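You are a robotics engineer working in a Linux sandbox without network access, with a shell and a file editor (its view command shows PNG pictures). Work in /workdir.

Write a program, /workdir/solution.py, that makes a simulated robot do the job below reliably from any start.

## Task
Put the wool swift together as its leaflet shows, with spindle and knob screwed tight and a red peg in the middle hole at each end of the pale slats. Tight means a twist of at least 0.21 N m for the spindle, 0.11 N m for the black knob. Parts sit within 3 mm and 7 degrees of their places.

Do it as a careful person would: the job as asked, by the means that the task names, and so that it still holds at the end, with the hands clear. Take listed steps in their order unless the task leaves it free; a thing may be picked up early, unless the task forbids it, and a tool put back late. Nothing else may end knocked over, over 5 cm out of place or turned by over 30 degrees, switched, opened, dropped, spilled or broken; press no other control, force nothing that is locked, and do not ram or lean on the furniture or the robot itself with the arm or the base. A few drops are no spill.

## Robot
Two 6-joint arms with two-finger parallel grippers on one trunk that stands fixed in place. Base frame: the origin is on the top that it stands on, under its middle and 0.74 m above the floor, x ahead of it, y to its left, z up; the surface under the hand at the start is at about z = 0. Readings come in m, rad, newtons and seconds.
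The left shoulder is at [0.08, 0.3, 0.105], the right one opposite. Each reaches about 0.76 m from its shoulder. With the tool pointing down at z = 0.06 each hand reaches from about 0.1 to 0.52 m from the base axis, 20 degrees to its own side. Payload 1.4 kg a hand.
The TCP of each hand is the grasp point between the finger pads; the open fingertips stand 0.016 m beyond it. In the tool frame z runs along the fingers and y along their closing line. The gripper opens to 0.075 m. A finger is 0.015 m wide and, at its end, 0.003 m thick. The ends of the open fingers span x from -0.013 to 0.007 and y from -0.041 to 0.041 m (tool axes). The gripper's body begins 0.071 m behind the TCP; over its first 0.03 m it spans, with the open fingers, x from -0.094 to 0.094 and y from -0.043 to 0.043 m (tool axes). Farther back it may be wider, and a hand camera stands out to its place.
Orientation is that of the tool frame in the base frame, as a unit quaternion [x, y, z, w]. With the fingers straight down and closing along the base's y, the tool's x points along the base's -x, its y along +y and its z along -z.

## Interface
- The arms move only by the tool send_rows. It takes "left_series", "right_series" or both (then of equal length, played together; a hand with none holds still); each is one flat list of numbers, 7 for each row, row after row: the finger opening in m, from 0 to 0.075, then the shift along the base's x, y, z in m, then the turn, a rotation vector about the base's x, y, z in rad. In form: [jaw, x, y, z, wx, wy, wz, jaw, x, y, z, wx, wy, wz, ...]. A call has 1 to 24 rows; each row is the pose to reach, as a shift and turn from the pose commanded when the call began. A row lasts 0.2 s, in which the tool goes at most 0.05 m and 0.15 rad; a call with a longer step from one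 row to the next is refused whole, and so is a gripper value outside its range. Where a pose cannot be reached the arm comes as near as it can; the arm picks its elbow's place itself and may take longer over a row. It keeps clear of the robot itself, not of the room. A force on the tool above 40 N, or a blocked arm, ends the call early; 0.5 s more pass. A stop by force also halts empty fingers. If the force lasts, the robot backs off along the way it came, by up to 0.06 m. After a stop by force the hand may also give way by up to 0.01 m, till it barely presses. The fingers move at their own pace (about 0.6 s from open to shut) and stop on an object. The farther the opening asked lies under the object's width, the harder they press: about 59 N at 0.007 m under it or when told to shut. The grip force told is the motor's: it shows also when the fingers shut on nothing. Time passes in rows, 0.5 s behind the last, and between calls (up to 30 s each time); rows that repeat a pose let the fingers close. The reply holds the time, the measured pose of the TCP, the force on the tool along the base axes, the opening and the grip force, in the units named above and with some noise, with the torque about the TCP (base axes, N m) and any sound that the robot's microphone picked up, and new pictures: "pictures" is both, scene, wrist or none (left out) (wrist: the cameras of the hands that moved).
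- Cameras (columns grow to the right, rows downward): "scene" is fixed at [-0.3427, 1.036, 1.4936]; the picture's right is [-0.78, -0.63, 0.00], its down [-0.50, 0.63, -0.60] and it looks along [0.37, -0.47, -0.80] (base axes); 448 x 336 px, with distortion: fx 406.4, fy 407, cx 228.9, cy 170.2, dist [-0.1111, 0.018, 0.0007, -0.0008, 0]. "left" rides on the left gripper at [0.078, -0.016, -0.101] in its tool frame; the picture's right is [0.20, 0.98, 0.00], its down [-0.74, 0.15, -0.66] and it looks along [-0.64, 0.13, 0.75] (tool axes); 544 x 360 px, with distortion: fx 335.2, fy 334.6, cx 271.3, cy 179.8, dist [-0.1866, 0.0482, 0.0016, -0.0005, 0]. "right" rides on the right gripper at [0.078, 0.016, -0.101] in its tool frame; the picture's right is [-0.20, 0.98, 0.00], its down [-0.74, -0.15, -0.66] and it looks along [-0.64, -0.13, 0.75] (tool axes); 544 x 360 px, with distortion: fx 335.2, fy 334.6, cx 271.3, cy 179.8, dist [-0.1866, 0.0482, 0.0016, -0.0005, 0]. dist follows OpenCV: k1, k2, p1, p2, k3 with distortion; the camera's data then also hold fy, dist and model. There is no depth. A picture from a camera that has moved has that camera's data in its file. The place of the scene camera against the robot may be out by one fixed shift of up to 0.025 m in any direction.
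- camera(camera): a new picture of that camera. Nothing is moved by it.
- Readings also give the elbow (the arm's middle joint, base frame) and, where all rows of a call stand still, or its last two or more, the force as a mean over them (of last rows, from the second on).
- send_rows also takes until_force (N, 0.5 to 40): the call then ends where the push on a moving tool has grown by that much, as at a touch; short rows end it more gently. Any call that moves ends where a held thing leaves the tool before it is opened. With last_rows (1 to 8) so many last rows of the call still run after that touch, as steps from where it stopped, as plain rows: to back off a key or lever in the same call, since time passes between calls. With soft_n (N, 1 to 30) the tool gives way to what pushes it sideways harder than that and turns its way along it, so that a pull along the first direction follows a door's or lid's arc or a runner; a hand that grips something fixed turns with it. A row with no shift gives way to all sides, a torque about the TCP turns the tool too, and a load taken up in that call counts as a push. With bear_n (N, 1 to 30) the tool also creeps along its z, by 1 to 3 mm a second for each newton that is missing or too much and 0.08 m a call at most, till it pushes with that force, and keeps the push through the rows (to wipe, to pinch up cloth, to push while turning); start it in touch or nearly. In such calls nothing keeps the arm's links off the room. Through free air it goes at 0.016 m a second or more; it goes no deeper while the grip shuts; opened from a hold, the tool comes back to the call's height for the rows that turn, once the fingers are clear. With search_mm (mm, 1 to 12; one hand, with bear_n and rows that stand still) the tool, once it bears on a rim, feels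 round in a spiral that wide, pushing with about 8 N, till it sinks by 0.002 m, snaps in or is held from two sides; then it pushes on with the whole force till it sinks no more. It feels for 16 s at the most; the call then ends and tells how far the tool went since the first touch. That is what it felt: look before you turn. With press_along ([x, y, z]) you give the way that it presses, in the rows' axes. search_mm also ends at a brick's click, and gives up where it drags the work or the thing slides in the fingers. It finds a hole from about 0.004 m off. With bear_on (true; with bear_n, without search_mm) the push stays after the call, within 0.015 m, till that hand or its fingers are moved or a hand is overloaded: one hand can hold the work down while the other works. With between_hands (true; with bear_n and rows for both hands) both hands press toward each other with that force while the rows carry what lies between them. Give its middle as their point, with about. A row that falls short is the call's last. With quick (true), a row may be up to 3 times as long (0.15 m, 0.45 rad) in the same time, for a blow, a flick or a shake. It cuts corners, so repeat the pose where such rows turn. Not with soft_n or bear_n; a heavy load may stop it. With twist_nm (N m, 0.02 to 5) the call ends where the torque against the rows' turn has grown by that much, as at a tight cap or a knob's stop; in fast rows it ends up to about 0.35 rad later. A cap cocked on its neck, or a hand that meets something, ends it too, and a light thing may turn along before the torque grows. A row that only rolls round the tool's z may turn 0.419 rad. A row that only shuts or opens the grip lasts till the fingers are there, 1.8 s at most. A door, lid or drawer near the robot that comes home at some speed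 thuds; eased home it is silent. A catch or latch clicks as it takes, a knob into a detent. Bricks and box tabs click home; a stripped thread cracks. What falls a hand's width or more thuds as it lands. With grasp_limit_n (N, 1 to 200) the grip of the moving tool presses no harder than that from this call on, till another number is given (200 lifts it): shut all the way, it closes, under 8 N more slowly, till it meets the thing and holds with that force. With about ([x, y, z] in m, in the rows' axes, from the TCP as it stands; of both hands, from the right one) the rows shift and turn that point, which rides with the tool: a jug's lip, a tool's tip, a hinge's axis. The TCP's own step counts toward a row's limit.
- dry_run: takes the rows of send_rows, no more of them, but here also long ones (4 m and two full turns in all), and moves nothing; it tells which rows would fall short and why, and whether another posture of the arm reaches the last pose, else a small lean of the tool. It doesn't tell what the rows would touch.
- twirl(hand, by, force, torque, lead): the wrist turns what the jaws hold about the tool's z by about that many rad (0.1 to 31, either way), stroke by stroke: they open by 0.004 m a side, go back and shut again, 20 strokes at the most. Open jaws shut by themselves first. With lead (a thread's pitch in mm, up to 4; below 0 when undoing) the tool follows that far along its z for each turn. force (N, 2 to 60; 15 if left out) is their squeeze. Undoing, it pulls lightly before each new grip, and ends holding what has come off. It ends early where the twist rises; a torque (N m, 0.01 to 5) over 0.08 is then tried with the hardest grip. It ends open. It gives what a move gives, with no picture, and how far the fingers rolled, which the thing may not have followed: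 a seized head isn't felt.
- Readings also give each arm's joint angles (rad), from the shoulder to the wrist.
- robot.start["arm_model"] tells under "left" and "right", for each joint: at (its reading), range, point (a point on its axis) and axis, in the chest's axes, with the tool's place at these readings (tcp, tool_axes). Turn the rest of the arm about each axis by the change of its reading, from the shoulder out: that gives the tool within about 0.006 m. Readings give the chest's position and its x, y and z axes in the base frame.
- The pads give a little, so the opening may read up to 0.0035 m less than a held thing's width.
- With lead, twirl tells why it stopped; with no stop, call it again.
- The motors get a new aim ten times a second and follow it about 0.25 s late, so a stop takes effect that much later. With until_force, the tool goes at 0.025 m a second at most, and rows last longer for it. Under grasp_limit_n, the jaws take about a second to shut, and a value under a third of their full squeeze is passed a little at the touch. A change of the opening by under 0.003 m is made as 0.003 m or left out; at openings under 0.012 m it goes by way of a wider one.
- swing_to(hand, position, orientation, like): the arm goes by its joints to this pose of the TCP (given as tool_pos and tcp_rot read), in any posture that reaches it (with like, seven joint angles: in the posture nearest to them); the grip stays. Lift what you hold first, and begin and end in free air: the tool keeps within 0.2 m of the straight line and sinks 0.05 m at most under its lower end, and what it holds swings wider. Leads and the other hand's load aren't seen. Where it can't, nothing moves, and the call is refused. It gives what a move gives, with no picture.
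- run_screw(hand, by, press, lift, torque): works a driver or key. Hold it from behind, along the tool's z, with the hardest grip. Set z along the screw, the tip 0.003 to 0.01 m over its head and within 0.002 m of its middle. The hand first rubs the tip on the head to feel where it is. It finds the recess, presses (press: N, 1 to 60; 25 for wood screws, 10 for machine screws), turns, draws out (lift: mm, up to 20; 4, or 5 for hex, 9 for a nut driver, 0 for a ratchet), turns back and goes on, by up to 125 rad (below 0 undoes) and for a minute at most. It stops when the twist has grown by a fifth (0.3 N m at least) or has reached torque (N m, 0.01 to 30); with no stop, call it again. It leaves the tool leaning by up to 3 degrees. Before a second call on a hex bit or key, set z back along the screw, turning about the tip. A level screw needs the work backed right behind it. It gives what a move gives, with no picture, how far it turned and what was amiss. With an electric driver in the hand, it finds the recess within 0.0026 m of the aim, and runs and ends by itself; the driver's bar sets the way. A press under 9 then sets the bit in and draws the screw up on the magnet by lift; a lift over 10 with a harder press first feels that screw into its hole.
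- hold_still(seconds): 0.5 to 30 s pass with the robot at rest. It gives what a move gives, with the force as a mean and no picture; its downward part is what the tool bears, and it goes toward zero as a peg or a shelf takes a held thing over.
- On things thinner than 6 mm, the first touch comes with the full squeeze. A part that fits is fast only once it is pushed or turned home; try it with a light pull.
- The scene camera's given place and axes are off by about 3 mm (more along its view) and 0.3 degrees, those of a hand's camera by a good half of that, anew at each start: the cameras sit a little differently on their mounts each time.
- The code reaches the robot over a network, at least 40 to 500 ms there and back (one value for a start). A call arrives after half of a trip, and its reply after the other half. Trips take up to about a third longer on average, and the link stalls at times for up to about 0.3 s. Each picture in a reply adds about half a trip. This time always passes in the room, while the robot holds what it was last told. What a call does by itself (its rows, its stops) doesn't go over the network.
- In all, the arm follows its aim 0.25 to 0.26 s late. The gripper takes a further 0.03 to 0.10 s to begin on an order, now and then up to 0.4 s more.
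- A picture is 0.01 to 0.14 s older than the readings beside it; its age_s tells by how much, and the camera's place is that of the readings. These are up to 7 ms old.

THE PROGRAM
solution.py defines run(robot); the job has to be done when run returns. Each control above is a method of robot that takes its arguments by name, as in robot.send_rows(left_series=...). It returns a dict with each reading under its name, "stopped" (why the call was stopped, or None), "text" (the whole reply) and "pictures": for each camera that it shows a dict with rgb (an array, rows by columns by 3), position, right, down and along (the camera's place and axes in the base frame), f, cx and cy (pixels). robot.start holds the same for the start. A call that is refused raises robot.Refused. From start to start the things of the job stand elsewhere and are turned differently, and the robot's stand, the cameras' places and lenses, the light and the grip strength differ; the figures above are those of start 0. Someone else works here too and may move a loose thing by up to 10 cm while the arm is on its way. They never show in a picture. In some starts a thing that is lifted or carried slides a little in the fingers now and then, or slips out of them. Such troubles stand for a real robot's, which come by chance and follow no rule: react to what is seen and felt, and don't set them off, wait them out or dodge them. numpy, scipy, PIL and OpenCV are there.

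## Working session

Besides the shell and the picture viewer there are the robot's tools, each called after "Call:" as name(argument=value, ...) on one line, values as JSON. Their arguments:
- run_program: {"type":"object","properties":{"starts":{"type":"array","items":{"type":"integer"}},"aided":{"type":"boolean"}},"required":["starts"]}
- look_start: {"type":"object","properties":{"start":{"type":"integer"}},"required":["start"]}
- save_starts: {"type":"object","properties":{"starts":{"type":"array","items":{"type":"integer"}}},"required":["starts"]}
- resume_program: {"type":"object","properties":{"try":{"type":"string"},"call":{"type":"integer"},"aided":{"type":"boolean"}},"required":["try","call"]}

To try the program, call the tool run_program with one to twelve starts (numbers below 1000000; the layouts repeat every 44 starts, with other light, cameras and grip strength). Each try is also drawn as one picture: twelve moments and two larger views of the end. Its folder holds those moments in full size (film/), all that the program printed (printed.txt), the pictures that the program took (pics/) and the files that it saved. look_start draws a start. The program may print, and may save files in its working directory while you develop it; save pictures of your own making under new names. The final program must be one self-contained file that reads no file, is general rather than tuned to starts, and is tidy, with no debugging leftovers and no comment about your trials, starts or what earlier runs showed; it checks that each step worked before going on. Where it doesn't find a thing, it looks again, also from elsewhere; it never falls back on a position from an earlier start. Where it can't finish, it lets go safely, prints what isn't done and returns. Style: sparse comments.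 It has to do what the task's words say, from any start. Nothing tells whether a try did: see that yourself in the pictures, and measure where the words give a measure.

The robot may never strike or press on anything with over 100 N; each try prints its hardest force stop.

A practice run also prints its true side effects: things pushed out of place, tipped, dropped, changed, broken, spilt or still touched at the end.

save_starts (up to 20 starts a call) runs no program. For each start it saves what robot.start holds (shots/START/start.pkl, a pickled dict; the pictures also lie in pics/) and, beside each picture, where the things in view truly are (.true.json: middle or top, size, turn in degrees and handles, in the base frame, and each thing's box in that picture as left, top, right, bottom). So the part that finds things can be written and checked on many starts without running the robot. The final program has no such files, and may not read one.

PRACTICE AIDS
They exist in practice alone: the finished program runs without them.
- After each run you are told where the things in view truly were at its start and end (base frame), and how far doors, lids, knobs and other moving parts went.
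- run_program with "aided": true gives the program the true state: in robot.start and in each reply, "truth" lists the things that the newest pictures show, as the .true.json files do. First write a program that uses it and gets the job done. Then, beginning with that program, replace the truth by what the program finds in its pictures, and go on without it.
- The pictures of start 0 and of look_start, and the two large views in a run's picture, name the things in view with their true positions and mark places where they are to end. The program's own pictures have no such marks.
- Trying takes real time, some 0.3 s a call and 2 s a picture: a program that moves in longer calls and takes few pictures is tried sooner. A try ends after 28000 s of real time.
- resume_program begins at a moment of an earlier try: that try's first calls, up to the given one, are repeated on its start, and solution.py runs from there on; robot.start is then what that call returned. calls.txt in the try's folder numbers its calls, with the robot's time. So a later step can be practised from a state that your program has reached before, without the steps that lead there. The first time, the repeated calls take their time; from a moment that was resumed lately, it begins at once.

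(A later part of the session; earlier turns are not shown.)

```bash
cd /workdir && cat src/08_motion.py src/09_skills.py; cat dev/harness.py dev/xlib.py dev/x2.py dev/tools.py; cat dbg vw
```

```text
# ---------------------------------------------------------------- moving

class Driver:
    """Sends the arms along paths of true postures, leading each joint by what its friction holds back."""

    SAG = np.array([0, 6, 2, 0, 0, 0]) * MM
    DRAG = np.array([7, 14, 13, 12, 11, 11]) * MM
    STIFFNESS = np.array([80, 80, 80, 10, 10, 10])

    def __init__(self, robot, world):
        self.robot, self.world = robot, world
        for arm in world.arms:
            arm.jaw, arm.drag = 0.075, self.DRAG.copy()
            arm.doubt = np.tile(np.diag([0.0, 0.003 ** 2]), (6, 1, 1))
            self.relax(arm)

    def call(self, name, **options):
        try:
            reply = getattr(self.robot, name)(**options)
        except self.robot.Refused as refusal:
            raise Trouble("the robot refused a move: %s" % refusal) from None
        self.world.read(reply)
        return reply

    def look(self, arm):
        picture = self.robot.camera(camera=arm.name)["pictures"][arm.name]
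        return self.world.develop(arm, picture)

    def aims(self, arm, postures, push=0.0):
        """The commands that take the joints through some postures, and how far each ran since it turned."""
        aims, run, last = [], np.zeros(6), arm.q
        for posture in postures:
            step = posture - arm.bend(posture - arm.posture + arm.q) - last
            step *= abs(step) > 0.001
            run, last = step + run * (run * step >= 0), last + step
            bearing = push and push * jacobian(arm.side, last, forward(arm.side, last)[:3, 3])[2] / self.STIFFNESS
            aims.append(np.clip(last - self.SAG + arm.drag * np.sign(run) - bearing, LOW + 0.03, HIGH - 0.03))
        return aims, run

    def send(self, aims, **options):
        """Plays rows of commanded postures, for one arm or both; returns the reply and whether all ran."""
        paths = np.array([[arm.aim, *rows] for arm, rows in aims.items()]).transpose(1, 0, 2)
        rows, pace = [], 0.3 if options.get("quick") else 0.8
        for a, b in zip(paths, paths[1:]):
            n = int(max(self.strides(arm.side, *ends) for arm, *ends in zip(aims, a, b)) * pace) + 1
            rows += list(np.linspace(a, b, n + 1)[1:])
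        for first in range(0, len(rows), 24):
            series = {}
            for arm, path in zip(aims, np.array(rows[first:first + 24]).transpose(1, 0, 2)):
                start, arm.aim = forward(arm.side, arm.aim), path[-1]
                series[arm.name + "_series"] = [
                    float(v) for T in forward(arm.side, path)
                    for v in (arm.jaw, *(T - start)[:3, 3], *rotvec(T[:3, :3] @ start[:3, :3].T))]
            reply = self.call("send_rows", **series, **options)
            if reply["stopped"] or "out of reach" in reply["text"]:
                for arm in aims:
                    self.relax(arm)
                return reply, False
        return reply, True

    @staticmethod
    def strides(side, a, b):
        """How many rows a straight joint move takes at a brisk pace."""
        T = forward(side, np.linspace(a, b, 9))
        turns = norm(rotvec(T[1:, :3, :3] @ T[:-1, :3, :3].transpose(0, 2, 1)), axis=1)
        return 8 * max(norm(np.diff(T[:, :3, 3], axis=0), axis=1).max() / 0.038, turns.max() / 0.115)

    def relax(self, arm):
        """Takes the command to be where the arm rests, when it is not known."""
        arm.aim = arm.q - self.SAG
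        arm.doubt[:, 0, 0] += 0.015 ** 2

    def follow(self, paths, touching=False, push=0.0, **options):
        """Moves along rows of postures; in the air it learns from where the joints come to rest."""
        plans = {arm: self.aims(arm, path, push) for arm, path in paths.items()}
        before = {arm: arm.q for arm in paths}
        reply, done = self.send({arm: aims + aims[-1:] for arm, (aims, _) in plans.items()}, **options)
        if not done:
            raise Stopped(reply["stopped"] or "a pose was out of reach")
        for arm, (aims, run) in plans.items():
            way = np.sign(run) * (abs(run) > 0.009)
            arm.miss, arm.way = arm.q - (aims[-1] + self.SAG - arm.drag * way), way
            if not touching:
                gone = min(norm(arm.q - before[arm]), 1)
                P = arm.doubt + np.diag([0.0007 ** 2 + 0.012 ** 2 * gone, 0.003 ** 2 * gone])
                H = np.c_[abs(way), -way]
                PH = np.einsum("nij,nj->ni", P, H)
                K = PH / ((PH * H).sum(1) + 0.0025 ** 2 + (0.004 * gone) ** 2)[:, None]
                arm.doubt = P - K[:, :, None] * PH[:, None]
                arm.aim = arm.aim + K[:, 0] * arm.miss
                arm.drag = np.clip(arm.drag + K[:, 1] * arm.miss, 0.003, 0.03)
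        return reply

    def paced(self, sides, corners, speed=1.0):
        """Rows along straight joint moves, easing in and out of each, for one or more arms at once."""
        rows = []
        for a, b in zip(corners, corners[1:]):
            n = int(max(map(self.strides, sides, a, b)) / speed) + 2
            pace = np.minimum(np.minimum(np.arange(n) + 1, n - np.arange(n)) / 2, 1)
            rows += [np.add(a, t * np.subtract(b, a)) for t in np.cumsum(pace) / pace.sum()]
        return np.array(rows).transpose(1, 0, 2)

    def swing(self, goals):
        arms = list(goals)
        rows = self.paced([arm.side for arm in arms], [[arm.posture for arm in arms], list(goals.values())])
        self.follow(dict(zip(arms, rows)))

    def balls(self, arm):
        balls = hand_balls(arm.side, arm.gap if arm.load else max(arm.gap, arm.jaw))
        if arm.load:
            held = arm.load.shape.balls
            balls = np.vstack([balls, np.c_[apply(arm.load.local, held[:, :3]), held[:, 3]]])
        return balls

    def posture(self, arm, T):
        q = arm.solve(T)
        if np.min(arm.leeway(q)) < 0:
            raise Trouble("the %s hand cannot reach that far" % arm.name)
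        return q

    def travel(self, arm, goal):
        """Goes round the obstacles to a posture."""
        corners = Space(self.world, arm, [arm.load]).route(goal, self.balls(arm), self.world.rng)
        self.follow({arm: self.paced([arm.side], [[q] for q in corners], 0.8 if arm.load else 1)[0]})

    def straight(self, arm, T, step):
        shift, spin = (T - arm.T)[:3, 3], rotvec(T[:3, :3] @ arm.T[:3, :3].T)
        n = int(max(norm(shift) / step, norm(spin) / step / 4)) + 1
        return self.posture(arm, np.array([pose(arm.T[:3, 3] + shift * t, turn(spin * t) @ arm.T[:3, :3])
                                           for t in np.r_[np.arange(1, n), n - 0.25, n] / n]))

    def line(self, arm, T, step=0.012, **options):
        return self.follow({arm: self.straight(arm, T, step)}, **options)

    def jaws(self, arm, opening, **options):
        arm.jaw = float(np.clip(opening, 0, 0.075))
        reply = self.send({arm: [arm.aim]}, **options)[0]
        return reply
# ---------------------------------------------------------------- skills

def lookout(arm, way, azimuth):
    """A high posture in which the hand camera looks down; azimuth counts outward, in degrees."""
    return np.array([azimuth * DEG * arm.side, -0.35, 0.05, -0.1, -0.6 * way * arm.side, 1.57 * way * arm.side])


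def rest_posture(arm):
    return np.array([70 * DEG * arm.side, -0.35, 0.05, -0.25, 0, 0])


class Worker:
    """Looks for parts, picks them up and puts them down."""

    def __init__(self, robot):
        self.world = World(robot.start)
        self.driver = Driver(robot, self.world)

    def note(self, *words):
        pass

    def look(self, arm):
        self.view = self.driver.look(arm)
        return self.world.observe(self.view)

    def survey(self):
        world, driver = self.world, self.driver
        for arm in world.arms:
            world.gauge(world.develop(arm, driver.robot.start["pictures"][arm.name]))
        driver.swing({arm: arm.solve(pose(arm.T[:3, 3] + Z * 0.035, downward(0, 0.12))) for arm in world.arms})
        driver.swing({arm: np.array([0, 0, 0, -0.15, 0, 0]) for arm in world.arms})
        views = []
        for stations in zip([(-1, 20), (-1, -15), (1, 50), (1, 20), (1, -12), (1, -40)],
                            [(-1, -15), (-1, 20), (1, -40), (1, -12), (1, 20), (1, 65)]):
            for arm in world.arms:
                arm.jaw = 0.004
            driver.swing({arm: lookout(arm, *station) for arm, station in zip(world.arms, stations)})
            views += [driver.look(arm) for arm in world.arms]
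        last = world.reply
        for arm in world.arms:
            arm.table_tone = np.median([view.table for view in views if view.arm is arm], 0)
        for view in views[:2]:
            world.gauge(view)
        for bodies in ([world.leaflet], [world.block], [world.lower, world.upper], [world.base, world.cross]):
            find(world, bodies, views)
        if world.block.known:
            find_pegs(world, views)
        for step in (world.observe, world.situate):
            for view in views:
                world.read(view.reply)
                step(view)
        world.read(last)
        if world.block.known:
            find_stood(world, world.spindle, [BLOCK_SPINDLE], views)
        for bodies in ([world.spindle], world.discs, [world.knob]):
            find(world, bodies, views)
        world.heights = survey_clutter(world, views)
        world.tidy()
        return views

    def park(self, arm):
        if abs(arm.posture - rest_posture(arm)).max() > 0.2:
            self.driver.travel(arm, rest_posture(arm))

    def watch(self, arm, point, distance=0.26, but=(), unlike=()):
        """Takes the camera to where it sees a point, from another side than before; returns its line of sight."""
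        options = vantages(self.world, arm, point, distance, but)
        options.sort(key=lambda option: option[0] + sum(2 * ramp(option[2] @ sight, 0.7, 1) for sight in unlike))
        for cost, posture, sight in options[:3]:
            try:
                arm.jaw = 0.075
                self.driver.travel(arm, posture)
                self.note("watch", arm.name, cost, sight, norm(arm.camera.T[:3, 3] - point))
                return sight
            except Blocked:
                continue

    def ways(self, body, T, lift, target, drop):
        """All direct ways to take a part from T to the target."""
        found = []
        for arm in self.world.arms:
            space = Space(self.world, arm, [body])
            picks = rate(space, body, T, lift)
            if np.isfinite(picks[0]).any():
                found += holds(space, body, picks, rate(space, body, target, drop))
        return sorted(found, key=lambda hold: hold.cost)

    def settle(self, arm, goal, limits, tries=3):
        """Moves the hand straight to a pose, and again while it is off by more than the limits along the base."""
        for _ in range(tries):
            self.driver.line(arm, goal())
            self.note("settle", (arm.T - goal())[:3, 3] * 1000)
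            if (abs(arm.T - goal())[:3, 3] < limits).all():
                break

    def pick(self, body, hold, lift):
        world, driver, arm = self.world, self.driver, hold.arm
        grasp = inv(body.T) @ hold.pick
        self.park(world.other(arm))
        arm.jaw = hold.gap
        driver.travel(arm, driver.posture(arm, body.T @ grasp @ pose(-Z * BACK)))
        if body not in self.look(arm):
            raise Trouble("the %s is not where it was" % body.name)
        driver.line(arm, body.T @ grasp @ pose(-Z * 0.006))
        self.look(arm)
        self.settle(arm, lambda: body.T @ grasp, np.array([1.5, 1.5, 0.7]) * MM)
        driver.jaws(arm, 0)
        self.note("grip", arm.gap, arm.grip, hold.grasp.width)
        if abs(arm.gap - hold.grasp.width + 0.001) > 0.004:
            raise Trouble("the fingers missed the %s" % body.name)
        self.take(arm, body)
        driver.line(arm, raised(arm.T, lift))
        self.look(arm)

    def take(self, arm, body):
        """Books a part as held: the fingers have centred it and turned it flat to their pads."""
        body.attach(arm)
        R, centre = body.local[:3, :3], apply(inv(body.local), (0, 0, 0.005))
        if len(body.shape.flanks):
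            R, centre = between(R[:, 2], unit(R[:, 2] * (1, 0, 1))) @ R, centre * (0, 0, 1)
        else:
            R, centre = between(R[:, 1], Y * np.sign(R[1, 1])) @ R, centre * (1, 0, 1)
        body.local = pose(apply(body.local, centre) * (1, 0, 1) - R @ centre, R)
        body.loosen(np.r_[0.7 * MM, 0.4 * MM, 0.5 * MM, DEG, 2 * DEG, DEG], arm.T)
        arm.load = body

    def landing(self, arm, goal, point, tolerance, subsets):
        """The joint steps, by as few joints as are worth their scatter, that take a point to its goal."""
        at = apply(arm.T, point)
        J = jacobian(arm.side, arm.posture, at) / tolerance[:, None]
        error = np.r_[apply(goal, point) - at, rotvec(goal[:3, :3] @ arm.T[:3, :3].T)] / tolerance
        options = []
        for subset in subsets:
            step = np.zeros(6)
            step[subset] = np.linalg.lstsq(J[:, subset], error, rcond=None)[0]
            rest = norm(error - J @ step)
            options.append((rest ** 2 + (0.0015 * norm(J[:, subset])) ** 2, rest, step))
        return min(options, key=lambda option: option[0])[1:]

    def align(self, arm, goal, point, tolerance, height, look):
        """Hovers where the shoulder alone will lower a point on the hand to its goal; returns that step."""
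        subsets = [[1, *more] for n in range(1, 6) for more in itertools.combinations((0, 2, 3, 4, 5), n)]
        fresh = False
        for attempt in range(10):
            rest, drop = self.landing(arm, goal(), point, tolerance, [[1]])
            if attempt == 0 or rest < 1 + 0.08 * attempt and not fresh:
                look()
                rest, drop = self.landing(arm, goal(), point, tolerance, [[1]])
                fresh = rest < 3
            self.note("align", attempt, round(rest, 2), (apply(forward(arm.side, arm.posture + drop), point) - apply(inv(arm.stand) @ goal(), point)) * 1000, round(drop[1] * 1000), arm.miss * 1000 * abs(arm.way))
            if rest < 1 + 0.08 * attempt:
                break
            step = self.landing(arm, goal(), point, tolerance, subsets)[1]
            hover = step[1] + height / jacobian(arm.side, arm.posture, apply(arm.T, point))[2, 1]
            step[1] = hover if abs(hover) > 0.008 else 0
            run_up = np.array([0.02, 0.02, 0.03, 0.03, 0.025, 0.025]) * (step != 0)
            self.driver.follow({arm: [arm.posture + step - run_up * t for t in (1, 1, 0.5, 0.2, 0)]})
        return self.landing(arm, goal(), point, tolerance, [[1]])[1]

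    def wiggle(self, arm, T, radius, spin=0.0):
        """Circles the hand round a pose that bears down, so that a part on a rim slips in."""
        rows = [pose(T[:3, 3] + (turn(Z * a) @ X) * radius * size, turn(Z * spin * size * np.sin(a / 2)) @ T[:3, :3])
                for a, size in zip(np.arange(21) * np.pi / 4, np.interp(np.arange(21), (0, 17, 20), (0.15, 1, 0)))]
        self.driver.follow({arm: self.driver.posture(arm, np.array(rows))}, touching=True)

    def sink(self, arm, tool, left, spin=0.0):
        """Lowers the held part in short steps till nothing is left to go; False if it stays stuck."""
        step, stuck = 0.005, 0
        while left() > 0.0012:
            before = left()
            step = min(step, before + 0.002)
            self.driver.line(arm, tool(before - step), 0.004, touching=True)
            self.note("sink", (arm.T - tool(0))[:3, 3] * 1000, arm.force)
            if before - left() > 0.4 * min(step, before):
                step = min(step * 1.6, 0.012)
                continue
            if left() < 0.0025 or stuck == 2:
                break
            step, stuck = 0.005, stuck + 1
            self.wiggle(arm, tool(left() - 0.003), 0.0015 * stuck + 0.0005, spin)
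            self.note("wiggle", (arm.T - tool(0))[:3, 3] * 1000, arm.force)
        return left() < 0.0025

    def mate(self, arm, anchor, local, depth, play, spin=0.0):
        """Fits the held part into its place on the anchor, from depth above it, while the other hand watches."""
        body, world, driver = arm.load, self.world, self.driver

        def tool(height):
            return anchor.T @ raised(local, height) @ inv(body.local)

        def left():
            return (inv(anchor.T) @ body.T - local)[2, 3]

        def look():
            for eye in eyes:
                self.look(eye)
                self.note("seen", eye.name, (inv(anchor.T) @ body.T - local)[:3, 3] * 1000, np.sqrt(np.diag(world.covariance(body, anchor))[:3]) * 1000)

        sight = self.watch(world.other(arm), apply(anchor.T @ local, Z * (depth + 0.002)), but=[anchor, world.base, world.cross])
        eyes = [arm] if sight is None else [world.other(arm), arm]
        for attempt in range(6):
            driver.line(arm, tool(depth + 0.006))
            yaw = 0.6 if body is world.cross else 8 if len(body.shape.flanks) else 2
            step = self.align(arm, lambda: tool(depth), body.local[:3, 3], np.r_[np.ones(3) * play, np.array([1.5, 1.5, yaw]) * DEG], 0.005, look)
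            driver.follow({arm: [arm.posture + step * t for t in (0.5, 1, 1.5)]}, touching=True)
            self.note("entry", (inv(anchor.T) @ body.T - local)[:3, 3] * 1000, arm.force)
            done = self.sink(arm, tool, left, spin)
            world.base.loosen(PUSH / 3)
            look()
            if done:
                return
        raise Trouble("the %s does not go into its place" % body.name)

    def release(self, arm, parent, gap):
        body = arm.load
        self.driver.jaws(arm, gap)
        arm.load = None
        body.attach(parent)
        body.loosen(spread(0.7, 1))
        self.driver.line(arm, arm.T @ pose(-Z * BACK))
        return body in self.look(arm)
import pickle, time, os, traceback, sys
np.set_printoptions(precision=2, suppress=True, linewidth=170)
class Logged:
    def __init__(s, robot, n=0):
        s.robot, s.start, s.Refused, s.n = robot, robot.start, robot.Refused, n
        s.log = [('start', {}, s.strip(robot.start))]; s.f = open('dbg.txt', 'w', buffering=1); s.t = robot.start.get('time_s', 0)
    def strip(s, r): return {k: ({c: {a: b for a, b in p.items() if a != 'rgb'} for c, p in v.items()} if k == 'pictures' else v) for k, v in r.items()}
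    def __getattr__(s, name):
        def call(**k):
            r = getattr(s.robot, name)(**k); s.n += 1; s.log.append((name, k, s.strip(r))); s.t = r.get('time_s', s.t)
            extra = [l for l in r.get('text', '').split('\n') if l and not l.startswith(('left_', 'right_', 'chest', 'time_s', 'left joints allow', 'right joints allow', 'truth', 'picture'))]
            if name != 'camera' and (extra or r['stopped']): s.say('  <', name, r['stopped'], ' | '.join(extra)[:500])
            return r
        return call
    def say(s, *a): print(f'{s.n:3d} {s.t:5.0f}', *[round(x, 4) if isinstance(x, float) else x for x in a], file=s.f)
R = None
Worker.note = lambda self, *a: R.say(*a)
_observe = World.observe
def observe(self, view):
    seen = _observe(self, view); observe.n += 1
    R.say(f'v{observe.n}', view.arm.name[0], ' '.join(f"{'' if b in seen else '!'}{'M' if hasattr(f,'moved') else ''}{b.name[:3]}:{f.count},{f.support:.2f},{f.tint:.1f},{f.surprise:.0f}" for b, f in view.fits.items() if f and (b not in seen and f.count > 40 or f.surprise > 15 or hasattr(f,'moved') or f.support < 0.75 and f.count > 40) and b.name != 'leaflet'))
    im = cv2.resize((255 * (np.clip(view.image, 0, 255) / 255) ** 0.8).astype(np.uint8)[..., ::-1].copy(), None, fx=2, fy=2, interpolation=cv2.INTER_CUBIC)
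    for f in view.fits.values():
        if f:
            for u, w in zip(f.u, f.hits): cv2.circle(im, tuple(np.round(((u + .5) * 2 - .5) * 8).astype(int)), 7, (0, 255, 0) if w > .5 else (0, 0, 255), -1, cv2.LINE_AA, 3)
    cv2.imwrite(f'v{observe.n:03d}.jpg', im, [cv2.IMWRITE_JPEG_QUALITY, 85])
    R.fits.append((R.n, view.arm.name, view.T, view.arm.q.copy(), view.arm.play.copy(), view.arm.T, [(b.name, b in seen, f.T, f.information) for b, f in view.fits.items() if f]))
    return seen
observe.n = 0
World.observe = observe
SHAPES = {k: v for k, v in globals().items() if isinstance(v, Shape)}
def plain(o):
    if isinstance(o, Shape): return ('shape', next(k for k, v in SHAPES.items() if v is o))
    if o is R: return ('robot', '')
    if isinstance(o, (View, Sighting)): return ('none', '')
    if isinstance(o, type) and o.__name__ in globals() and globals()[o.__name__] is o and o.__module__ == Shape.__module__: return ('class', o.__name__)
def checkpoint(job, tag):
    class P(pickle.Pickler):
        def persistent_id(s, o): return plain(o)
    with open(f'ck_{tag}.pkl', 'wb') as f: P(f).dump((R.n, job))
    R.say('CHECKPOINT', tag, R.n)
def restore(path):
    class U(pickle.Unpickler):
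        def persistent_load(s, p): return {'shape': SHAPES, 'class': globals(), 'robot': {'': R}, 'none': {'': None}}[p[0]][p[1]]
    n, job = U(open(path, 'rb')).load()
    if R: R.n = n
    return job
def where(job):
    R.say(' '.join(f"{b.name[:3]}{(b.T[:3, 3] * 1000).round().astype(int).tolist()}" for b in job.world.bodies()).replace(', ', ','))
def run(robot):
    global R
    R = Logged(robot); R.fits = []; t0 = time.time()
    try: main(R)
    except Exception:
        R.say(" | ".join(f"{f.name}:{f.lineno}" for f in traceback.extract_tb(sys.exc_info()[2])), traceback.format_exc().splitlines()[-1]); print(traceback.format_exc().splitlines()[-1][:200])
    finally:
        pickle.dump(R.log, open('log.pkl', 'wb')); pickle.dump(R.fits, open('fits.pkl', 'wb'))
        R.say('real', round(time.time() - t0), 'cpu', round(time.process_time()))
def rel(a,b): 
    e=untwist(inv(b)@a); return np.r_[e[:3]*1000,e[3:]/DEG]
def bring(job,b,anchor,local,depth,lift=0.04):
    w=job.world; d=job.driver
    hold=job.ways(b,b.T,lift,anchor.T@local,depth+0.015)[0]; arm=hold.arm; R.say(b.name,arm.name,hold.cost,hold.gap,rel(hold.grasp.tool,np.eye(4)))
    job.pick(b,hold,lift)
    local=min(spins(b.shape,local),key=lambda S:norm(anchor.T@S@inv(b.local)-hold.place))
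    d.travel(arm,d.posture(arm,anchor.T@raised(local,depth+0.015)@inv(b.local))); job.look(arm)
    return arm,hold,local
def main(robot):
    job=restore('/workdir/runs/020_start3/ck_seated.pkl'); w=job.world; d=job.driver; arm=w.arms[1]; R.n=170
    w.read(robot.start); d.call('hold_still',seconds=0.5); arm.aim=arm.aim*0+arm.q-d.SAG
    lag=pickle.load(open('/workdir/runs/020_start3/log.pkl','rb'))
    c=d.posture(arm,arm.T); d.relax(arm); arm.aim=arm.aim-15*jacobian(arm.side,c,arm.T[:3,3])[2]/d.STIFFNESS-np.r_[0,0,0,0,0,0.08]
    d.send({arm:[arm.q-d.SAG]}); d.jaws(arm,0.06); d.line(arm,raised(arm.T,0.07))
    w.base.reset(None,flat(0.248,0.008,-64*DEG),PUSH); w.spindle.reset(w.base,flat(0,0,0,0.003),spread(0.3,0.3)); job.look(arm); R.say(rel(w.base.T,np.eye(4)),rel(w.spindle.local,np.eye(4)))
    def do(b,local,depth,play,spin=0):
        arm,hold,local=bring(job,b,w.spindle,local,depth); checkpoint(job,b.name[:3]+'_over')
        job.mate(arm,w.spindle,local,depth,play,spin); b.loosen(spread(0.5,1)); job.release(arm,w.spindle,hold.gap); R.say('placed',rel(b.local,local)); checkpoint(job,b.name[:3]+str(R.n))
    discs=sorted(w.discs,key=lambda b:b.T[0,3])
    do(discs[0],flat(0,0,0,0.041),0.047,0.0007)
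    do(w.lower,flat(0,0,np.pi/4,0.050),0.038,0.0007)
    do(w.upper,flat(0,0,3*np.pi/4,0.050),0.029,0.0007,0.05)
    do(discs[1],flat(0,0,0,0.068),0.020,0.0007)
import sys,glob,json,pickle,time
sys.path[:0]=['/workdir/dev','/workdir/tmp']
from core import *
from mont import mont
np.set_printoptions(precision=3,suppress=True,linewidth=170)
def load(run):
    """log with rgb put back"""
    L=pickle.load(open(run+'/log.pkl','rb'))
    files={c:sorted(glob.glob(f'{run}/pics/*_{c}.png')) for c in ('left','right','scene')}
    for n,k,r in L:
        for c,p in r.get('pictures',{}).items():
            f=files[c].pop(0); p['file']=f
            if 'rgb' not in p: p['rgb']=cv2.imread(f)[...,::-1].copy()
    return L
def draw(view,fits,scale=2,gamma=0.8):
    im=cv2.resize((255*(np.clip(view.image,0,255)/255)**gamma).astype(np.uint8)[...,::-1].copy(),None,fx=scale,fy=scale,interpolation=cv2.INTER_CUBIC)
    for f in fits:
        if f is None: continue
        for u,w in zip(f.u,getattr(f,'hits',np.zeros(len(f.u)))): cv2.circle(im,tuple(np.round(((u+.5)*scale-.5)*8).astype(int)),5,(0,255,0) if w>.5 else (0,0,255),-1,cv2.LINE_AA,3)
    return im
def qof(r,h):
    s=SIDES[h]; j=np.array(r[h+'_joint angles'])
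    return (j[[0,1,3,4,5,6]]-np.pi/2*np.array([0,0,1,1,1,0]))*(-s,1,1,1,s,s)
#!/bin/bash
# dbg [run-glob] [from-pattern]
d=$(ls -d /workdir/runs/${1:-}* | tail -1); echo $d
if [ -n "${2:-}" ]; then sed -n "/$2/,\$p" $d/dbg.txt; else cat $d/dbg.txt; fi | grep -v ' v[0-9]* [lr] $' | sed 's/  */ /g' | cut -c1-${3:-200}
#!/usr/bin/env python3
# vw run cols scale n...
import sys,glob; sys.path.insert(0,'/workdir/tmp')
import cv2; from mont import mont
d=sorted(glob.glob(f'/workdir/runs/{sys.argv[1]}*'))[-1]; s=float(sys.argv[3])
cv2.imwrite('/workdir/tmp/a.png',mont([cv2.resize(cv2.imread(f'{d}/v{int(n):03d}.jpg'),None,fx=s/2,fy=s/2,interpolation=cv2.INTER_AREA) for n in sys.argv[4:]],int(sys.argv[2]),labels=sys.argv[4:]))
```

```bash
cd /workdir && cat tmp/lay.py && python3 tmp/lay.py | cut -c1-260 | head -60; cat tmp/d1.py tmp/p1.py; ls start0/pics runs/022_start3 | head -60
```

```text
import json,glob,os
def things(s):
    T={}
    for c in ('scene','left','right'):
        for t in json.load(open(f'shots/{s}/pics/000_{c}.true.json'))['things']:
            T[(t['name'],tuple(t['centre']))]=t
    return list(T.values())
if __name__=='__main__':
    names=set()
    for s in sorted(int(x) for x in os.listdir('shots')):
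        T=things(s)
        names|={(t['name'],tuple(t['size'])) for t in T}
        o=f'{s:2d} '
        for nm,ab in (('threaded base slat','B'),('dark cross slat','X'),('pale swift slat','P'),('spindle','S'),('bearing disc','D'),('black knob','K')):
            for t in T:
                if t['name']==nm:
                    c=t['centre']; o+=f" {ab}({c[0]*1000:.0f},{c[1]*1000:.0f}"+(f",{c[2]*1000:.0f}" if ab in 'S' else '')+(f" y{t['yaw']:.0f}" if ab in 'BXPS' else '')+(f" t{t['tilt']}" if t['tilt'] else '')+")"
        p=[t['centre'] for t in T if t['name']=='red peg']
        if p: o+=f" pegs{len(p)}({sum(a[0] for a in p)/len(p)*1000:.0f},{sum(a[1] for a in p)/len(p)*1000:.0f})"
        print(o)
    for n in sorted(names): print(n)
 0  B(362,272 y159) X(286,388 y177 t180) P(475,510 y-178) P(305,602 y-172 t180) S(294,-77,16 y180 t90) D(407,-242) K(73,-111) pegs4(453,-53)
 1  B(298,121 y72) X(288,393 y170 t180) P(229,516 y-7) P(346,594 y178 t180) S(327,-112,55 y80) D(184,-154) D(188,-5) K(239,-184) pegs4(412,-128)
 2  B(380,-36 y-97) X(257,209 y159 t180) P(337,325 y-179) P(366,417 y173 t180) S(292,-240,16 y155 t90) D(392,-422) D(250,18) K(214,-361) pegs4(422,-293)
 3  B(387,28 y30) X(335,175 y177 t180) P(381,313 y178) P(283,413 y-167 t180) S(297,-280,16 y-179 t90) D(352,-452) D(498,-130) K(216,-306) pegs4(438,-292)
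 4  B(388,74 y143) X(357,328 y-167 t180) P(428,528 y-177) P(392,607 y177 t180) S(273,-97,16 y178 t90) D(111,20) K(173,-162) pegs4(483,-120)
 5  B(362,241 y-86) X(268,440 y175 t180) P(248,510 y179) P(445,615 y162 t180) S(264,-11,55 y86) D(242,-218) K(124,-160) pegs3(340,-25)
 6  B(319,79 y2) X(277,219 y-178 t180) P(450,323 y177) P(399,424 y-169 t180) S(325,-374,16 y117 t90) D(402,-136) D(297,-100) K(246,-247) pegs4(438,-308)
 7  B(326,103 y113) X(349,351 y171 t180) P(429,470 y-174) P(475,573 y175 t180) S(301,-101,16 y157 t90) D(317,-272) D(450,69) K(158,-224) pegs4(430,-140)
 8  B(296,250 y31) X(257,461 y-176 t180) P(361,528 y178) P(350,632 y-170 t180) S(289,-81,16 y-32 t90) D(204,-52) D(356,123) K(162,-286) pegs4(406,-136)
 9  B(324,274 y99) X(444,521 y178 t180) P(474,576 y180) P(303,682 y-162 t180) S(239,33,16 y146 t90) D(220,332) D(225,86) K(286,-173) pegs4(409,-8)
10  B(323,192 y-7) X(484,351 y177 t180) P(353,436 y-178) P(405,534 y169 t180) S(277,-179,16 y79 t90) D(275,-47) D(531,-267) K(250,-232) pegs4(405,-190)
11  B(311,88 y-145) X(373,396 y176 t180) P(406,461 y178) P(368,570 y162 t180) S(313,-204,16 y7 t90) D(330,-292) D(627,-155) K(263,-88) pegs4(432,-153)
12  B(391,128 y-45) X(353,448 y-178 t180) P(495,535 y178) P(363,642 y-168 t180) S(281,-143,16 y164 t90) D(220,-18) D(223,118) K(124,-65) pegs4(424,-131)
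13  B(301,50 y-16) X(259,241 y160 t180) P(378,423 y-178) P(408,537 y177 t180) S(223,-207,16 y178 t90) D(499,-162) K(217,-335) pegs4(356,-194)
14  B(310,-46 y150) X(386,221 y-170 t180) P(432,311 y177) P(488,401 y180 t180) S(298,-285,16 y119 t90) D(339,91) D(241,-422) K(170,-299) pegs4(443,-314)
15  B(350,-54 y93) X(423,135 y-176 t180) P(303,216 y175) P(462,333 y-173 t180) S(234,-282,16 y-153 t90) D(191,-254) D(234,-120) K(397,-549) pegs4(376,-300)
16  B(286,235 y-147) X(348,395 y-178 t180) P(274,458 y-180) P(381,572 y165 t180) S(223,-92,16 y155 t90) D(155,50) D(483,-177) K(231,-270) pegs4(352,-127)
17  B(306,-17 y-132) X(333,184 y177 t180) P(379,267 y-178) P(354,388 y-179 t180) S(224,-324,16 y136 t90) D(399,-248) D(295,-222) K(19,-455) pegs4(361,-368)
18  B(347,214 y83) X(302,410 y-180 t180) P(426,473 y177) P(438,536 y-179 t180) S(188,-51,16 y163 t90) D(202,103) D(425,20) K(185,-303) pegs4(335,-108)
19  B(288,130 y3) X(262,289 y-175 t180) P(340,462 y-178) P(403,574 y164 t180) S(220,-94,16 y131 t90) D(342,23) D(436,-233) K(126,-105) pegs4(384,-105)
20  B(334,-7 y-142) X(322,138 y-176 t180) P(369,217 y175) P(318,315 y-177 t180) S(262,-387,16 y33 t90) D(544,-445) D(398,-242) K(233,-513) pegs4(408,-379)
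21  B(284,214 y-101) X(322,434 y-179 t180) P(252,510 y-179) P(170,602 y-172 t180) S(201,-141,16 y18 t90) D(133,190) D(208,6) K(133,-176) pegs4(352,-140)
22  B(336,-49 y-79) X(342,189 y177 t180) P(357,331 y176) P(408,419 y-176 t180) S(288,-356,25 y-167 t91) D(291,-337) D(201,-49) K(180,-378) pegs4(511,-303)
24  B(364,112 y-72) X(316,287 y178 t180) P(288,357 y-180) P(458,414 y178 t180) S(251,-244,16 y0 t90) D(126,79) D(255,5) K(163,-445) pegs4(447,-239)
25  B(318,209 y65) X(353,393 y-177 t180) P(295,465 y175) P(458,573 y174 t180) S(322,-143,16 y140 t90) D(186,-69) D(372,-53) K(177,-193) pegs4(466,-165)
26  B(374,253 y-93) X(372,446 y-179 t180) P(430,522 y5) P(450,639 y164 t180) S(239,-104,16 y-134 t90) D(278,-204) D(140,8) K(84,-55) pegs4(378,-83)
27  B(413,-244 y-114) X(283,-36 y-172 t180) P(417,123 y176) P(316,213 y176 t180) S(256,-483,16 y-89 t90) D(218,-401) D(200,-170) K(55,-508) pegs4(503,-499)
28  B(350,21 y-62) X(307,315 y179 t180) P(341,380 y178) P(403,481 y179 t180) S(344,-270,16 y174 t90) D(189,-308) D(387,-408) K(245,-286) pegs4(482,-247)
29  B(345,117 y-114) X(274,339 y-157 t180) P(345,466 y-176) P(315,544 y-178 t180) S(160,-176,16 y137 t90) D(202,115) D(65,96) K(23,-172) pegs4(360,-120)
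30  B(422,152 y-121) X(310,364 y-167 t180) P(450,472 y-179) P(364,578 y-179 t180) D(272,173) D(348,-293) pegs4(485,-169)
31  B(350,112 y-88) X(338,345 y-178 t180) P(325,410 y-177) P(351,540 y174 t180) S(284,-193,16 y0 t90) D(264,167) D(270,-60) K(165,-361) pegs4(407,-221)
32  B(257,-130 y179) X(252,113 y166 t180) P(336,264 y-176) P(474,373 y-180 t180) S(201,-342,16 y172 t90) D(198,15) D(573,-362) K(117,-473) pegs4(332,-370)
33  B(319,227 y147) X(272,427 y166 t180) P(228,522 y-3) P(349,633 y179 t180) S(260,-3,16 y3 t90) D(399,-20) D(424,95) K(189,-96) pegs4(422,-124)
34  B(426,129 y-76) X(311,374 y-161 t180) P(369,480 y177) P(464,568 y-180 t180) S(321,-139,16 y-9 t90) D(546,-247) K(132,-190) pegs4(446,-152)
35  B(293,210 y173) X(329,413 y-178 t180) P(348,532 y177) P(402,612 y-179 t180) S(282,-131,16 y-157 t90) D(376,-237) D(182,24) K(138,-118) pegs4(396,-50)
36  B(408,-10 y-91) X(371,180 y-176 t180) P(486,319 y-173) P(406,417 y-172 t180) S(338,-416,16 y-167 t90) D(338,-3) K(250,-352) pegs4(448,-327)
37  B(235,160 y-3) X(302,410 y-178 t180) P(335,485 y179) P(267,570 y-169 t180) S(171,-125,16 y31 t90) D(390,-288) D(297,91) K(160,-232) pegs4(368,-83)
38  B(385,146 y-133) X(335,308 y-178 t180) P(375,424 y179) P(481,486 y179 t180) S(228,-119,55 y68 t4) D(418,-11) D(481,-139) K(377,-323) pegs4(342,-161)
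39  B(315,140 y119) X(271,418 y166 t180) P(343,511 y177) P(481,635 y173 t180) S(361,-98,55 y103) D(74,-92) D(420,-208) K(200,-38) pegs4(445,-78)
40  B(360,308 y-95) X(350,506 y-179 t180) P(277,584 y-179) P(339,645 y179 t180) S(246,-112,16 y-119 t90) D(214,270) D(122,106) K(205,-158) pegs4(368,-34)
41  B(327,-30 y-83) X(276,188 y-167 t180) P(529,322 y174) P(485,427 y-177 t180) S(297,-306,16 y-178 t90) D(449,-44) D(246,-217) K(223,-431) pegs4(484,-325)
42  B(334,159 y92) X(378,335 y179 t180) P(374,404 y179) P(294,496 y170 t180) S(278,-165,16 y168 t90) D(457,-312) D(112,-58) K(122,-190) pegs4(416,-156)
43  B(282,187 y61) X(259,379 y179 t180) P(271,458 y-177) P(243,569 y173 t180) S(132,-53,16 y157 t90) D(315,12) D(115,176) K(182,-233) pegs4(262,-109)
67  B(353,-51 y12) X(261,213 y-166 t180) P(297,324 y-177) P(419,418 y-180 t180) S(378,-342,55 y117) D(348,-192) D(271,-269) K(159,-250) pegs4(454,-302)
('bearing disc', (0.04, 0.04, 0.009))
('black knob', (0.032, 0.032, 0.028))
('blue cotton reel', (0.032, 0.032, 0.045))
('dark cross slat', (0.28, 0.034, 0.018))
('green cotton reel', (0.032, 0.032, 0.045))
('orange cotton reel', (0.032, 0.032, 0.045))
('pale swift slat', (0.34, 0.034, 0.018))
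('peg block', (0.104, 0.16, 0.026))
('purple cotton reel', (0.032, 0.032, 0.045))
('red cotton reel', (0.032, 0.032, 0.045))
('red peg', (0.022, 0.022, 0.11))
('red tape gun', (0.307, 0.125, 0.058))
('spindle', (0.032, 0.032, 0.088))
('threaded base slat', (0.28, 0.034, 0.018))
('turned column', (0.026, 0.026, 0.08))
('wool swift leaflet', (0.42, 0.193, 0.265))
import sys; sys.path.insert(0,'/workdir/dev')
from tools import *
import os; os.chdir('/workdir')
from lay import things
NM={'base slat':'threaded base slat','cross slat':'dark cross slat','lower pale slat':'pale swift slat','upper pale slat':'pale swift slat','spindle':'spindle','knob':'black knob','disc':'bearing disc','peg':'red peg','block':'peg block','leaflet':'wool swift leaflet'}
def errs(w,s):
    T=things(s); o=[]
    for b in w.nodes:
        if not isinstance(b,Body) or not b.shape: continue
        if not b.known: o.append(b.name[:3]+':MISSING'); continue
        c=apply(b.T,(0,0,0.044) if b is w.spindle else (0.097*np.cos(.468),0,0.097*np.sin(.468)) if b is w.leaflet else (0,0,0))
        m=[t for t in T if t['name']==NM[b.name] and not (b is w.lower and t['tilt']) and not(b is w.upper and not t['tilt'])]
        e=min([norm(c[:2]-t['centre'][:2]) for t in m],default=np.nan)
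        o.append(f"{b.name[:3]}:{e*1000:.0f}")
    return ' '.join(o)
def survey(run,s,verbose=True):
    L=load(run); w=World(L[0][2]); V=[]; t0=time.time()
    for n,k,r in L:
        if 'left_tool_pos' in r: w.read(r)
        for a in w.arms:
            if a.name in r['pictures']:
                v=w.develop(a,r['pictures'][a.name])
                if len(V)<4: w.gauge(v)
                V.append(v)
    V=V[2:]
    def rep(bs):
        t=time.time(); w.verdicts=[]; find(w,bs,V)
        if verbose: print('  ',bs[0].name,f'{time.time()-t:.1f}s',[(round(float(sc),1),(T[:2,3]*1000).astype(int).tolist(),int(sh is bs[0].shape)) for sc,T,sh in w.verdicts])
    for bs in ([w.leaflet],[w.block],[w.lower,w.upper],[w.base,w.cross]): rep(bs)
    if w.block.known:
        for p,T in zip(w.pegs,BLOCK_PEGS): p.reset(w.block,T,spread(0.3,0.5))
    for v in V: w.read(v.reply); v.seen=w.observe(v)
    for v in V: w.read(v.reply); w.situate(v)
    for bs in (w.discs,[w.knob],[w.spindle]): rep(bs)
    t=time.time(); w.clutter=survey_clutter(w,V)
    print(s,f'{t-t0:.0f}+{time.time()-t:.1f}s',errs(w,s))
    return w,V
if __name__=='__main__':
  for s in sys.argv[1:]:
    w,V=survey(f'runs/010_start{s}',int(s))
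    cv2.imwrite('tmp/a.png',mont([draw(v,v.fits.values(),1) for v in V[:9]],3))
from d1 import *
w,V=survey('runs/010_start3',3,False); w.heights=w.clutter; w.tidy()
job=Worker.__new__(Worker); job.world=w
t=time.time(); H=job.ways(w.base,w.base.T,0.04,flat(0.235,0,0.75),0.04); print(time.time()-t,[(h.arm.name,round(h.cost,2),h.gap) for h in H[:5]])
h=H[0]; t=time.time(); print(Space(w,h.arm).route(h.arm.solve(h.pick@pose(-Z*BACK)),hand_balls(h.arm.side,0.05),w.rng),time.time()-t)
cv2.imwrite('tmp/a.png',cv2.resize((w.heights[::-1,::-1]*1200).astype(np.uint8),None,fx=4,fy=4,interpolation=0))
runs/022_start3:
calls.txt
ck_dis205.pkl
ck_dis_over.pkl
dbg.txt
film
film.png
fits.pkl
log.pkl
pics
printed.txt
solution.py
v001.jpg
v002.jpg
v003.jpg
v004.jpg
v005.jpg
v006.jpg
v007.jpg
v008.jpg
v009.jpg
v010.jpg
v011.jpg

start0/pics:
000_left.json
000_left.png
000_right.json
000_right.png
000_scene.json
000_scene.png
```

View /workdir/start0/pics/000_scene.png

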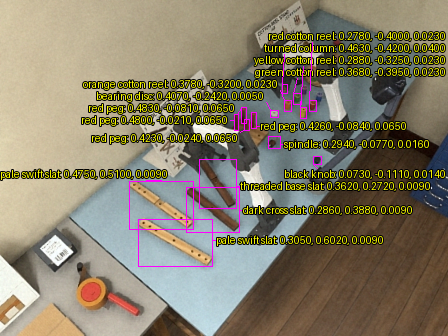

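```bash
cd /workdir && for r in 019 020 021; do echo "== $r"; sed -n '/^def main/,$p' runs/${r}_start3/solution.py; done; ./dbg 020 | tail -42 | cut -c1-220; ./dbg 021 | head -30
```

```text
== 019
def main(robot):
    job=restore('/workdir/runs/018_start3/ck_twirl.pkl'); w=job.world; d=job.driver; arm=w.arms[1]; b=w.spindle
    b.reset(w.base,flat(0,0,0,0.008),spread(0.4,2))
    az=np.arctan2(*(b.T[:3,3]-foot(arm.side))[1::-1])
    G=lambda yaw:w.base.T@pose((0,0,b.local[2,3]+0.041),downward(az+yaw-heading(w.base.T)))
    tq=lambda:np.array(w.reply['right_wrist_torque'])
    yaw=0
    for n in range(13):
        d.follow({arm:d.posture(arm,np.array([G(y) for y in np.linspace(yaw,1.55,12)[1:]]))},quick=True)
        b.loosen(np.r_[spread(0.1,0.5)[:2],0.0005,0.005,0.005,0]); w.base.loosen(PUSH/3); job.look(arm)
        e=rel(arm.T,G(1.55))
        if norm(e[:3])>2: d.line(arm,G(1.55))
        R.say(n,'start',e,rel(arm.T,G(1.55))[:3],'sp',rel(b.local,np.eye(4))[:5],'base',rel(w.base.T,np.eye(4))[[0,1,5]])
        d.jaws(arm,0); T0=arm.T; A=w.base.T@pose(b.local[:3,3]); gap=arm.gap
        path=np.array([A@flat(0,0,-a,-a*0.0002)@inv(A)@T0 for a in np.linspace(0,3.1,23)[1:]])
        try: d.follow({arm:d.posture(arm,path)},touching=True,push=4,twist_nm=0.2); stop=None
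        except Stopped as s: stop=s
        got=-wrap(heading(arm.T)-heading(T0)+1.5)+1.5
        R.say('   turned',got,gap,arm.gap,rel(arm.T,path[-1])[:5],arm.force,tq(),stop)
        if stop: break
        b.local=b.local@pose(-Z*got*0.0002); d.jaws(arm,0.06); yaw=-1.55
    checkpoint(job,'seated')
    w.base.loosen(PUSH/2); job.look(w.arms[0]); R.say('base',rel(w.base.T,np.eye(4))[[0,1,5]],'sp',rel(b.local,np.eye(4))[:5])
    T0=arm.T; A=w.base.T@pose(b.local[:3,3])
    for a in np.arange(0,0.3,0.025):
        c=d.posture(arm,A@flat(0,0,-a)@inv(A)@T0); c=c-arm.bend(arm.q)-d.SAG-15*jacobian(arm.side,c,T0[:3,3])[2]/d.STIFFNESS
        d.send({arm:[c,c]}); R.say(a,'turned',heading(T0)-heading(arm.T),'lag6',(arm.q-c)[5],arm.force,tq())
    w.base.loosen(PUSH); job.look(w.arms[0]); R.say('base',rel(w.base.T,np.eye(4))[[0,1,5]])
== 020
def main(robot):
    job=restore('/workdir/runs/018_start3/ck_twirl.pkl'); w=job.world; d=job.driver; arm=w.arms[1]; b=w.spindle
    b.reset(w.base,flat(0,0,0,0.008),spread(0.4,2))
    az=np.arctan2(*(b.T[:3,3]-foot(arm.side))[1::-1])
    G=lambda yaw:w.base.T@pose((0,0,b.local[2,3]+0.041),downward(az+yaw-heading(w.base.T)))
    tq=lambda:np.array(w.reply['right_wrist_torque'])
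    yaw=0; job.park(w.arms[0])
    for n in range(13):
        d.follow({arm:d.posture(arm,np.array([G(y) for y in np.linspace(yaw,1.55,12)[1:]]))},quick=True)
        b.loosen(np.r_[spread(0.1,0.5)[:2],0.0005,0.005,0.005,0]); w.base.loosen(PUSH/3); job.look(arm)
        e=rel(arm.T,G(1.55))
        if norm(e[:3])>2: d.line(arm,G(1.55))
        R.say(n,'start',e,rel(arm.T,G(1.55))[:3],'sp',rel(b.local,np.eye(4))[:5],'base',rel(w.base.T,np.eye(4))[[0,1,5]])
        d.jaws(arm,0); T0=arm.T; A=w.base.T@pose(b.local[:3,3]); gap=arm.gap
        path=np.array([A@flat(0,0,-a,-a*0.0002)@inv(A)@T0 for a in np.linspace(0,3.1,23)[1:]])
        try: d.follow({arm:d.posture(arm,path)},touching=True,push=4,twist_nm=0.2); stop=None
        except Stopped as s: stop=s
        got=-wrap(heading(arm.T)-heading(T0)+1.5)+1.5
        R.say('   turned',got,gap,arm.gap,rel(arm.T,path[-1])[:5],arm.force,tq(),stop)
        if stop: break
        b.local=b.local@pose(-Z*got*0.0002); d.jaws(arm,0.06); yaw=-1.55
    checkpoint(job,'seated')
    w.base.loosen(PUSH/2); job.look(arm); R.say('base',rel(w.base.T,np.eye(4))[[0,1,5]],'sp',rel(b.local,np.eye(4))[:5])
    T0=arm.T; A=w.base.T@pose(b.local[:3,3])
    for a in np.arange(0,0.3,0.025):
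        c=d.posture(arm,A@flat(0,0,-a)@inv(A)@T0); c=c-arm.bend(arm.q)-d.SAG-15*jacobian(arm.side,c,T0[:3,3])[2]/d.STIFFNESS
        d.send({arm:[c,c]}); R.say(a,'turned',heading(T0)-heading(arm.T),'lag6',(arm.q-c)[5],arm.force,tq())
    w.base.loosen(PUSH); job.look(arm); R.say('base',rel(w.base.T,np.eye(4))[[0,1,5]])
== 021
def main(robot):
    job=restore('/workdir/runs/020_start3/ck_seated.pkl'); w=job.world; d=job.driver; arm=w.arms[1]; b=w.spindle
    tq=lambda:np.array(w.reply['right_wrist_torque'])
    T0=arm.T; A=pose(T0[:3,3])
    for a in list(np.arange(0,0.6,0.04))+list(np.arange(0.44,0.0,-0.04)):
        c=d.posture(arm,A@flat(0,0,-a)@inv(A)@T0); c=c-arm.bend(arm.q)-d.SAG-30*jacobian(arm.side,c,T0[:3,3])[2]/d.STIFFNESS
        d.send({arm:[c,c,c]}); R.say(a,'turned',heading(T0)-heading(arm.T),arm.force[2],tq()[2],arm.gap)
114 227 1 start [ 2.9 -0.24 -0.49 0.48 0.71 0.35] [ 0.93 0.02 -1.53] sp [ 0.03 -0.5 7.3 -0.82 -1.01] base [235.23 -1.17 -1.61]
116 234 turned 3.0781 0.0304 0.0304 [-0.01 5.35 0.71 -0.14 0.36] [1. 3.3 4. ] [-0.04 -0.03 0.01] None
119 239 v3 r !bas:113,0.34,0.3,0
120 242 2 start [ 0.55 3.78 0.85 -0.13 -0.17 0.31] [ 2.33 -0.45 -4.88] sp [ 0.04 -0.53 6.52 -0.87 -1. ] base [237.74 2.41 -4.08]
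122 250 turned 3.0791 0.0304 0.0304 [-0.46 1.44 0.56 -0.55 0.52] [2.2 2.5 4.1] [-0.09 -0.02 0.06] None
125 255 v4 r !bas:108,0.38,0.3,3 spi:114,0.74,0.7,1
125 255 3 start [ 0.16 1.56 0.53 -0.21 0.13 -0.19] [0.16 1.56 0.53] sp [ 0.04 -0.57 6.08 -0.79 -1.2 ] base [238.67 3.15 -4.38]
127 265 turned 3.0716 0.0304 0.0304 [-0.27 0.74 0.83 0.29 0.15] [0.3 2.8 4.1] [ 0.15 -0.26 0.04] None
130 269 v5 r !bas:100,0.40,0.3,4
131 272 4 start [ 1.52 -1.16 1.12 -0.06 -0.37 0.24] [ 2.92 -0.19 -0.97] sp [ 0.09 -0.6 5.32 -0.71 -1.29] base [237.85 2.99 -4.69]
133 281 turned 3.0698 0.0306 0.0306 [-0.19 0.96 0.93 0.14 0.53] [0.9 2.2 4.2] [ 0.08 -0.36 0.07] None
136 285 v6 r !bas:106,0.38,0.3,3
136 285 5 start [0.93 0.26 0.16 0.16 0.13 0.13] [0.93 0.26 0.16] sp [ 0.1 -0.63 4.9 -0.7 -1.42] base [238.21 2.98 -5.4 ]
139 297 turned 3.0696 0.0304 0.0304 [-0.04 1.76 0.96 -0.24 0.95] [-0.4 2.3 3. ] [ 0.1 -0.27 0.09] None
142 302 v7 r !bas:107,0.40,0.3,3 spi:113,0.70,0.8,0
143 304 6 start [ 3.02 -0.34 -0.24 0.18 0.18 0. ] [ 0.4 0.81 -0.22] sp [ 0.1 -0.68 4.32 -0.76 -1.41] base [238.64 2.99 -6.09]
145 312 turned 3.0741 0.0304 0.0304 [ 1.15 1.37 0.71 -0.15 1.05] [1.6 2.6 4.5] [ 0.11 -0.15 0.08] None
148 316 v8 r !bas:113,0.38,0.3,2 spi:113,0.75,0.8,0
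148 316 7 start [ 1.28 0.98 0.06 -0.02 0.1 0.04] [1.28 0.98 0.06] sp [ 0.06 -0.72 3.74 -0.9 -1.4 ] base [238.85 3.44 -6.57]
151 329 turned 3.0706 0.0304 0.0306 [-0.03 3.14 0.92 -0.43 0.86] [1.5 1.8 3.2] [ 0.29 -0.28 0.11] None
154 334 v9 r !bas:110,0.37,0.2,2 spi:113,0.73,0.8,0
154 334 8 start [-1.39 0.99 0.78 -0.02 0.11 -0.24] [-1.39 0.99 0.78] sp [ 0.07 -0.74 3.15 -0.87 -1.44] base [240.16 3.92 -6.53]
156 343 < send_rows stopped in row 16 (right hand): the torque grew by the amount asked; the commanded pose is now the measured one stopped in row 16 (right hand): the torque grew by the amount asked;
156 343 turned 1.9177 0.0304 0.0304 [-0.58 7.61 -0.41 -0.63 0.38] [-1.5 -1.5 0.3] [ 0.04 -0.2 -0.08] stopped in row 16 (right hand): the torque grew by the amount asked; the commanded pose is now the 
156 343 CHECKPOINT seated 156
157 343 v10 r !cro:189,0.04,0.4,4 !bas:143,0.05,0.4,0 !spi:93,0.46,0.9,5
157 343 base [240.38 3.94 -6.5 ] sp [ 0.1 -0.77 3.24 -0.88 -1.52]
158 345 0.0 turned -0.0123 lag6 0.0105 [-1.5 0.8 15.9] [ 0.01 -0.02 -0.12]
159 346 0.025 turned -0.0087 lag6 0.0314 [-1.2 0.5 15.5] [-0.01 -0.02 0.02]
160 348 0.05 turned -0.0064 lag6 0.051 [ 0. 1.6 15.7] [0.04 0.03 0.15]
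161 349 0.075 turned -0.0003 lag6 0.0677 [ 0. 0.4 16. ] [0.18 0.12 0.31]
162 350 0.1 turned 0.0105 lag6 0.079 [ 0.9 1.1 16.2] [0.22 0.1 0.35]
163 352 0.125 turned 0.0263 lag6 0.0867 [ 1. 1.5 16.1] [0.27 0.09 0.36]
164 353 0.15 turned 0.0459 lag6 0.0905 [ 0.6 2. 16.7] [0.27 0.05 0.41]
165 354 0.175 turned 0.0693 lag6 0.0914 [ 0.8 2.6 15.9] [0.15 0.07 0.51]
166 356 0.2 turned 0.0907 lag6 0.0943 [ 0.9 3.3 16.9] [ 0.07 -0.05 0.51]
167 357 0.225 turned 0.1055 lag6 0.1023 [-0.4 1.5 15.3] [ 0.1 -0.02 0.59]
168 359 0.25 turned 0.1284 lag6 0.1035 [ 0.4 2.9 17.2] [0.13 0.11 0.59]
169 360 0.275 turned 0.1527 lag6 0.1037 [ 0.2 2.5 16. ] [0.15 0. 0.6 ]
170 360 v11 r !cro:204,0.03,0.4,0 !bas:78,0.11,0.7,0 !spi:95,0.51,1.0,4
170 360 base [240.23 3.98 -6.52]
170 360 real 272 cpu 5
/workdir/runs/021_start3
157 344 0.0 turned -0.0106 30.8 -0.11 0.0304
158 346 0.04 turned -0.0073 29.4 0.02 0.0304
159 348 0.08 turned 0.0013 29.7 0.36 0.0304
160 349 0.12 turned 0.0254 28.5 0.36 0.0304
161 351 0.16 turned 0.0527 28.9 0.41 0.0304
162 352 0.2 turned 0.1006 27.9 0.37 0.0304
163 354 0.24 turned 0.1516 28.3 0.27 0.0304
164 356 0.28 turned 0.1858 28.9 0.32 0.0304
165 357 0.32 turned 0.2139 27.7 0.4 0.0304
166 359 0.36 turned 0.2505 28.6 0.46 0.0304
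167 360 0.4 turned 0.2802 26.5 0.51 0.0304
168 362 0.44 turned 0.3122 27.8 0.58 0.0304
169 364 0.48 turned 0.3469 27.1 0.67 0.0304
170 365 0.52 turned 0.38 27.2 0.67 0.0304
171 367 0.56 turned 0.4397 28.4 0.51 0.0306
172 368 0.44 turned 0.4316 25.9 -0.26 0.0306
173 370 0.4 turned 0.4034 26.3 -0.3 0.0306
174 371 0.36 turned 0.375 26.1 -0.39 0.0304
175 373 0.32 turned 0.3405 26.5 -0.45 0.0304
176 374 0.28 turned 0.3121 25.8 -0.55 0.0304
177 376 0.24 turned 0.2755 26.1 -0.65 0.0304
178 377 0.2 turned 0.2338 26.4 -0.54 0.0304
179 379 0.16 turned 0.1836 25.1 -0.44 0.0304
180 380 0.12 turned 0.1334 26.8 -0.33 0.0304
181 382 0.08 turned 0.0802 25.5 -0.27 0.0304
182 384 0.04 turned 0.0414 27.1 -0.21 0.0304
182 384 real 86 cpu 1
```

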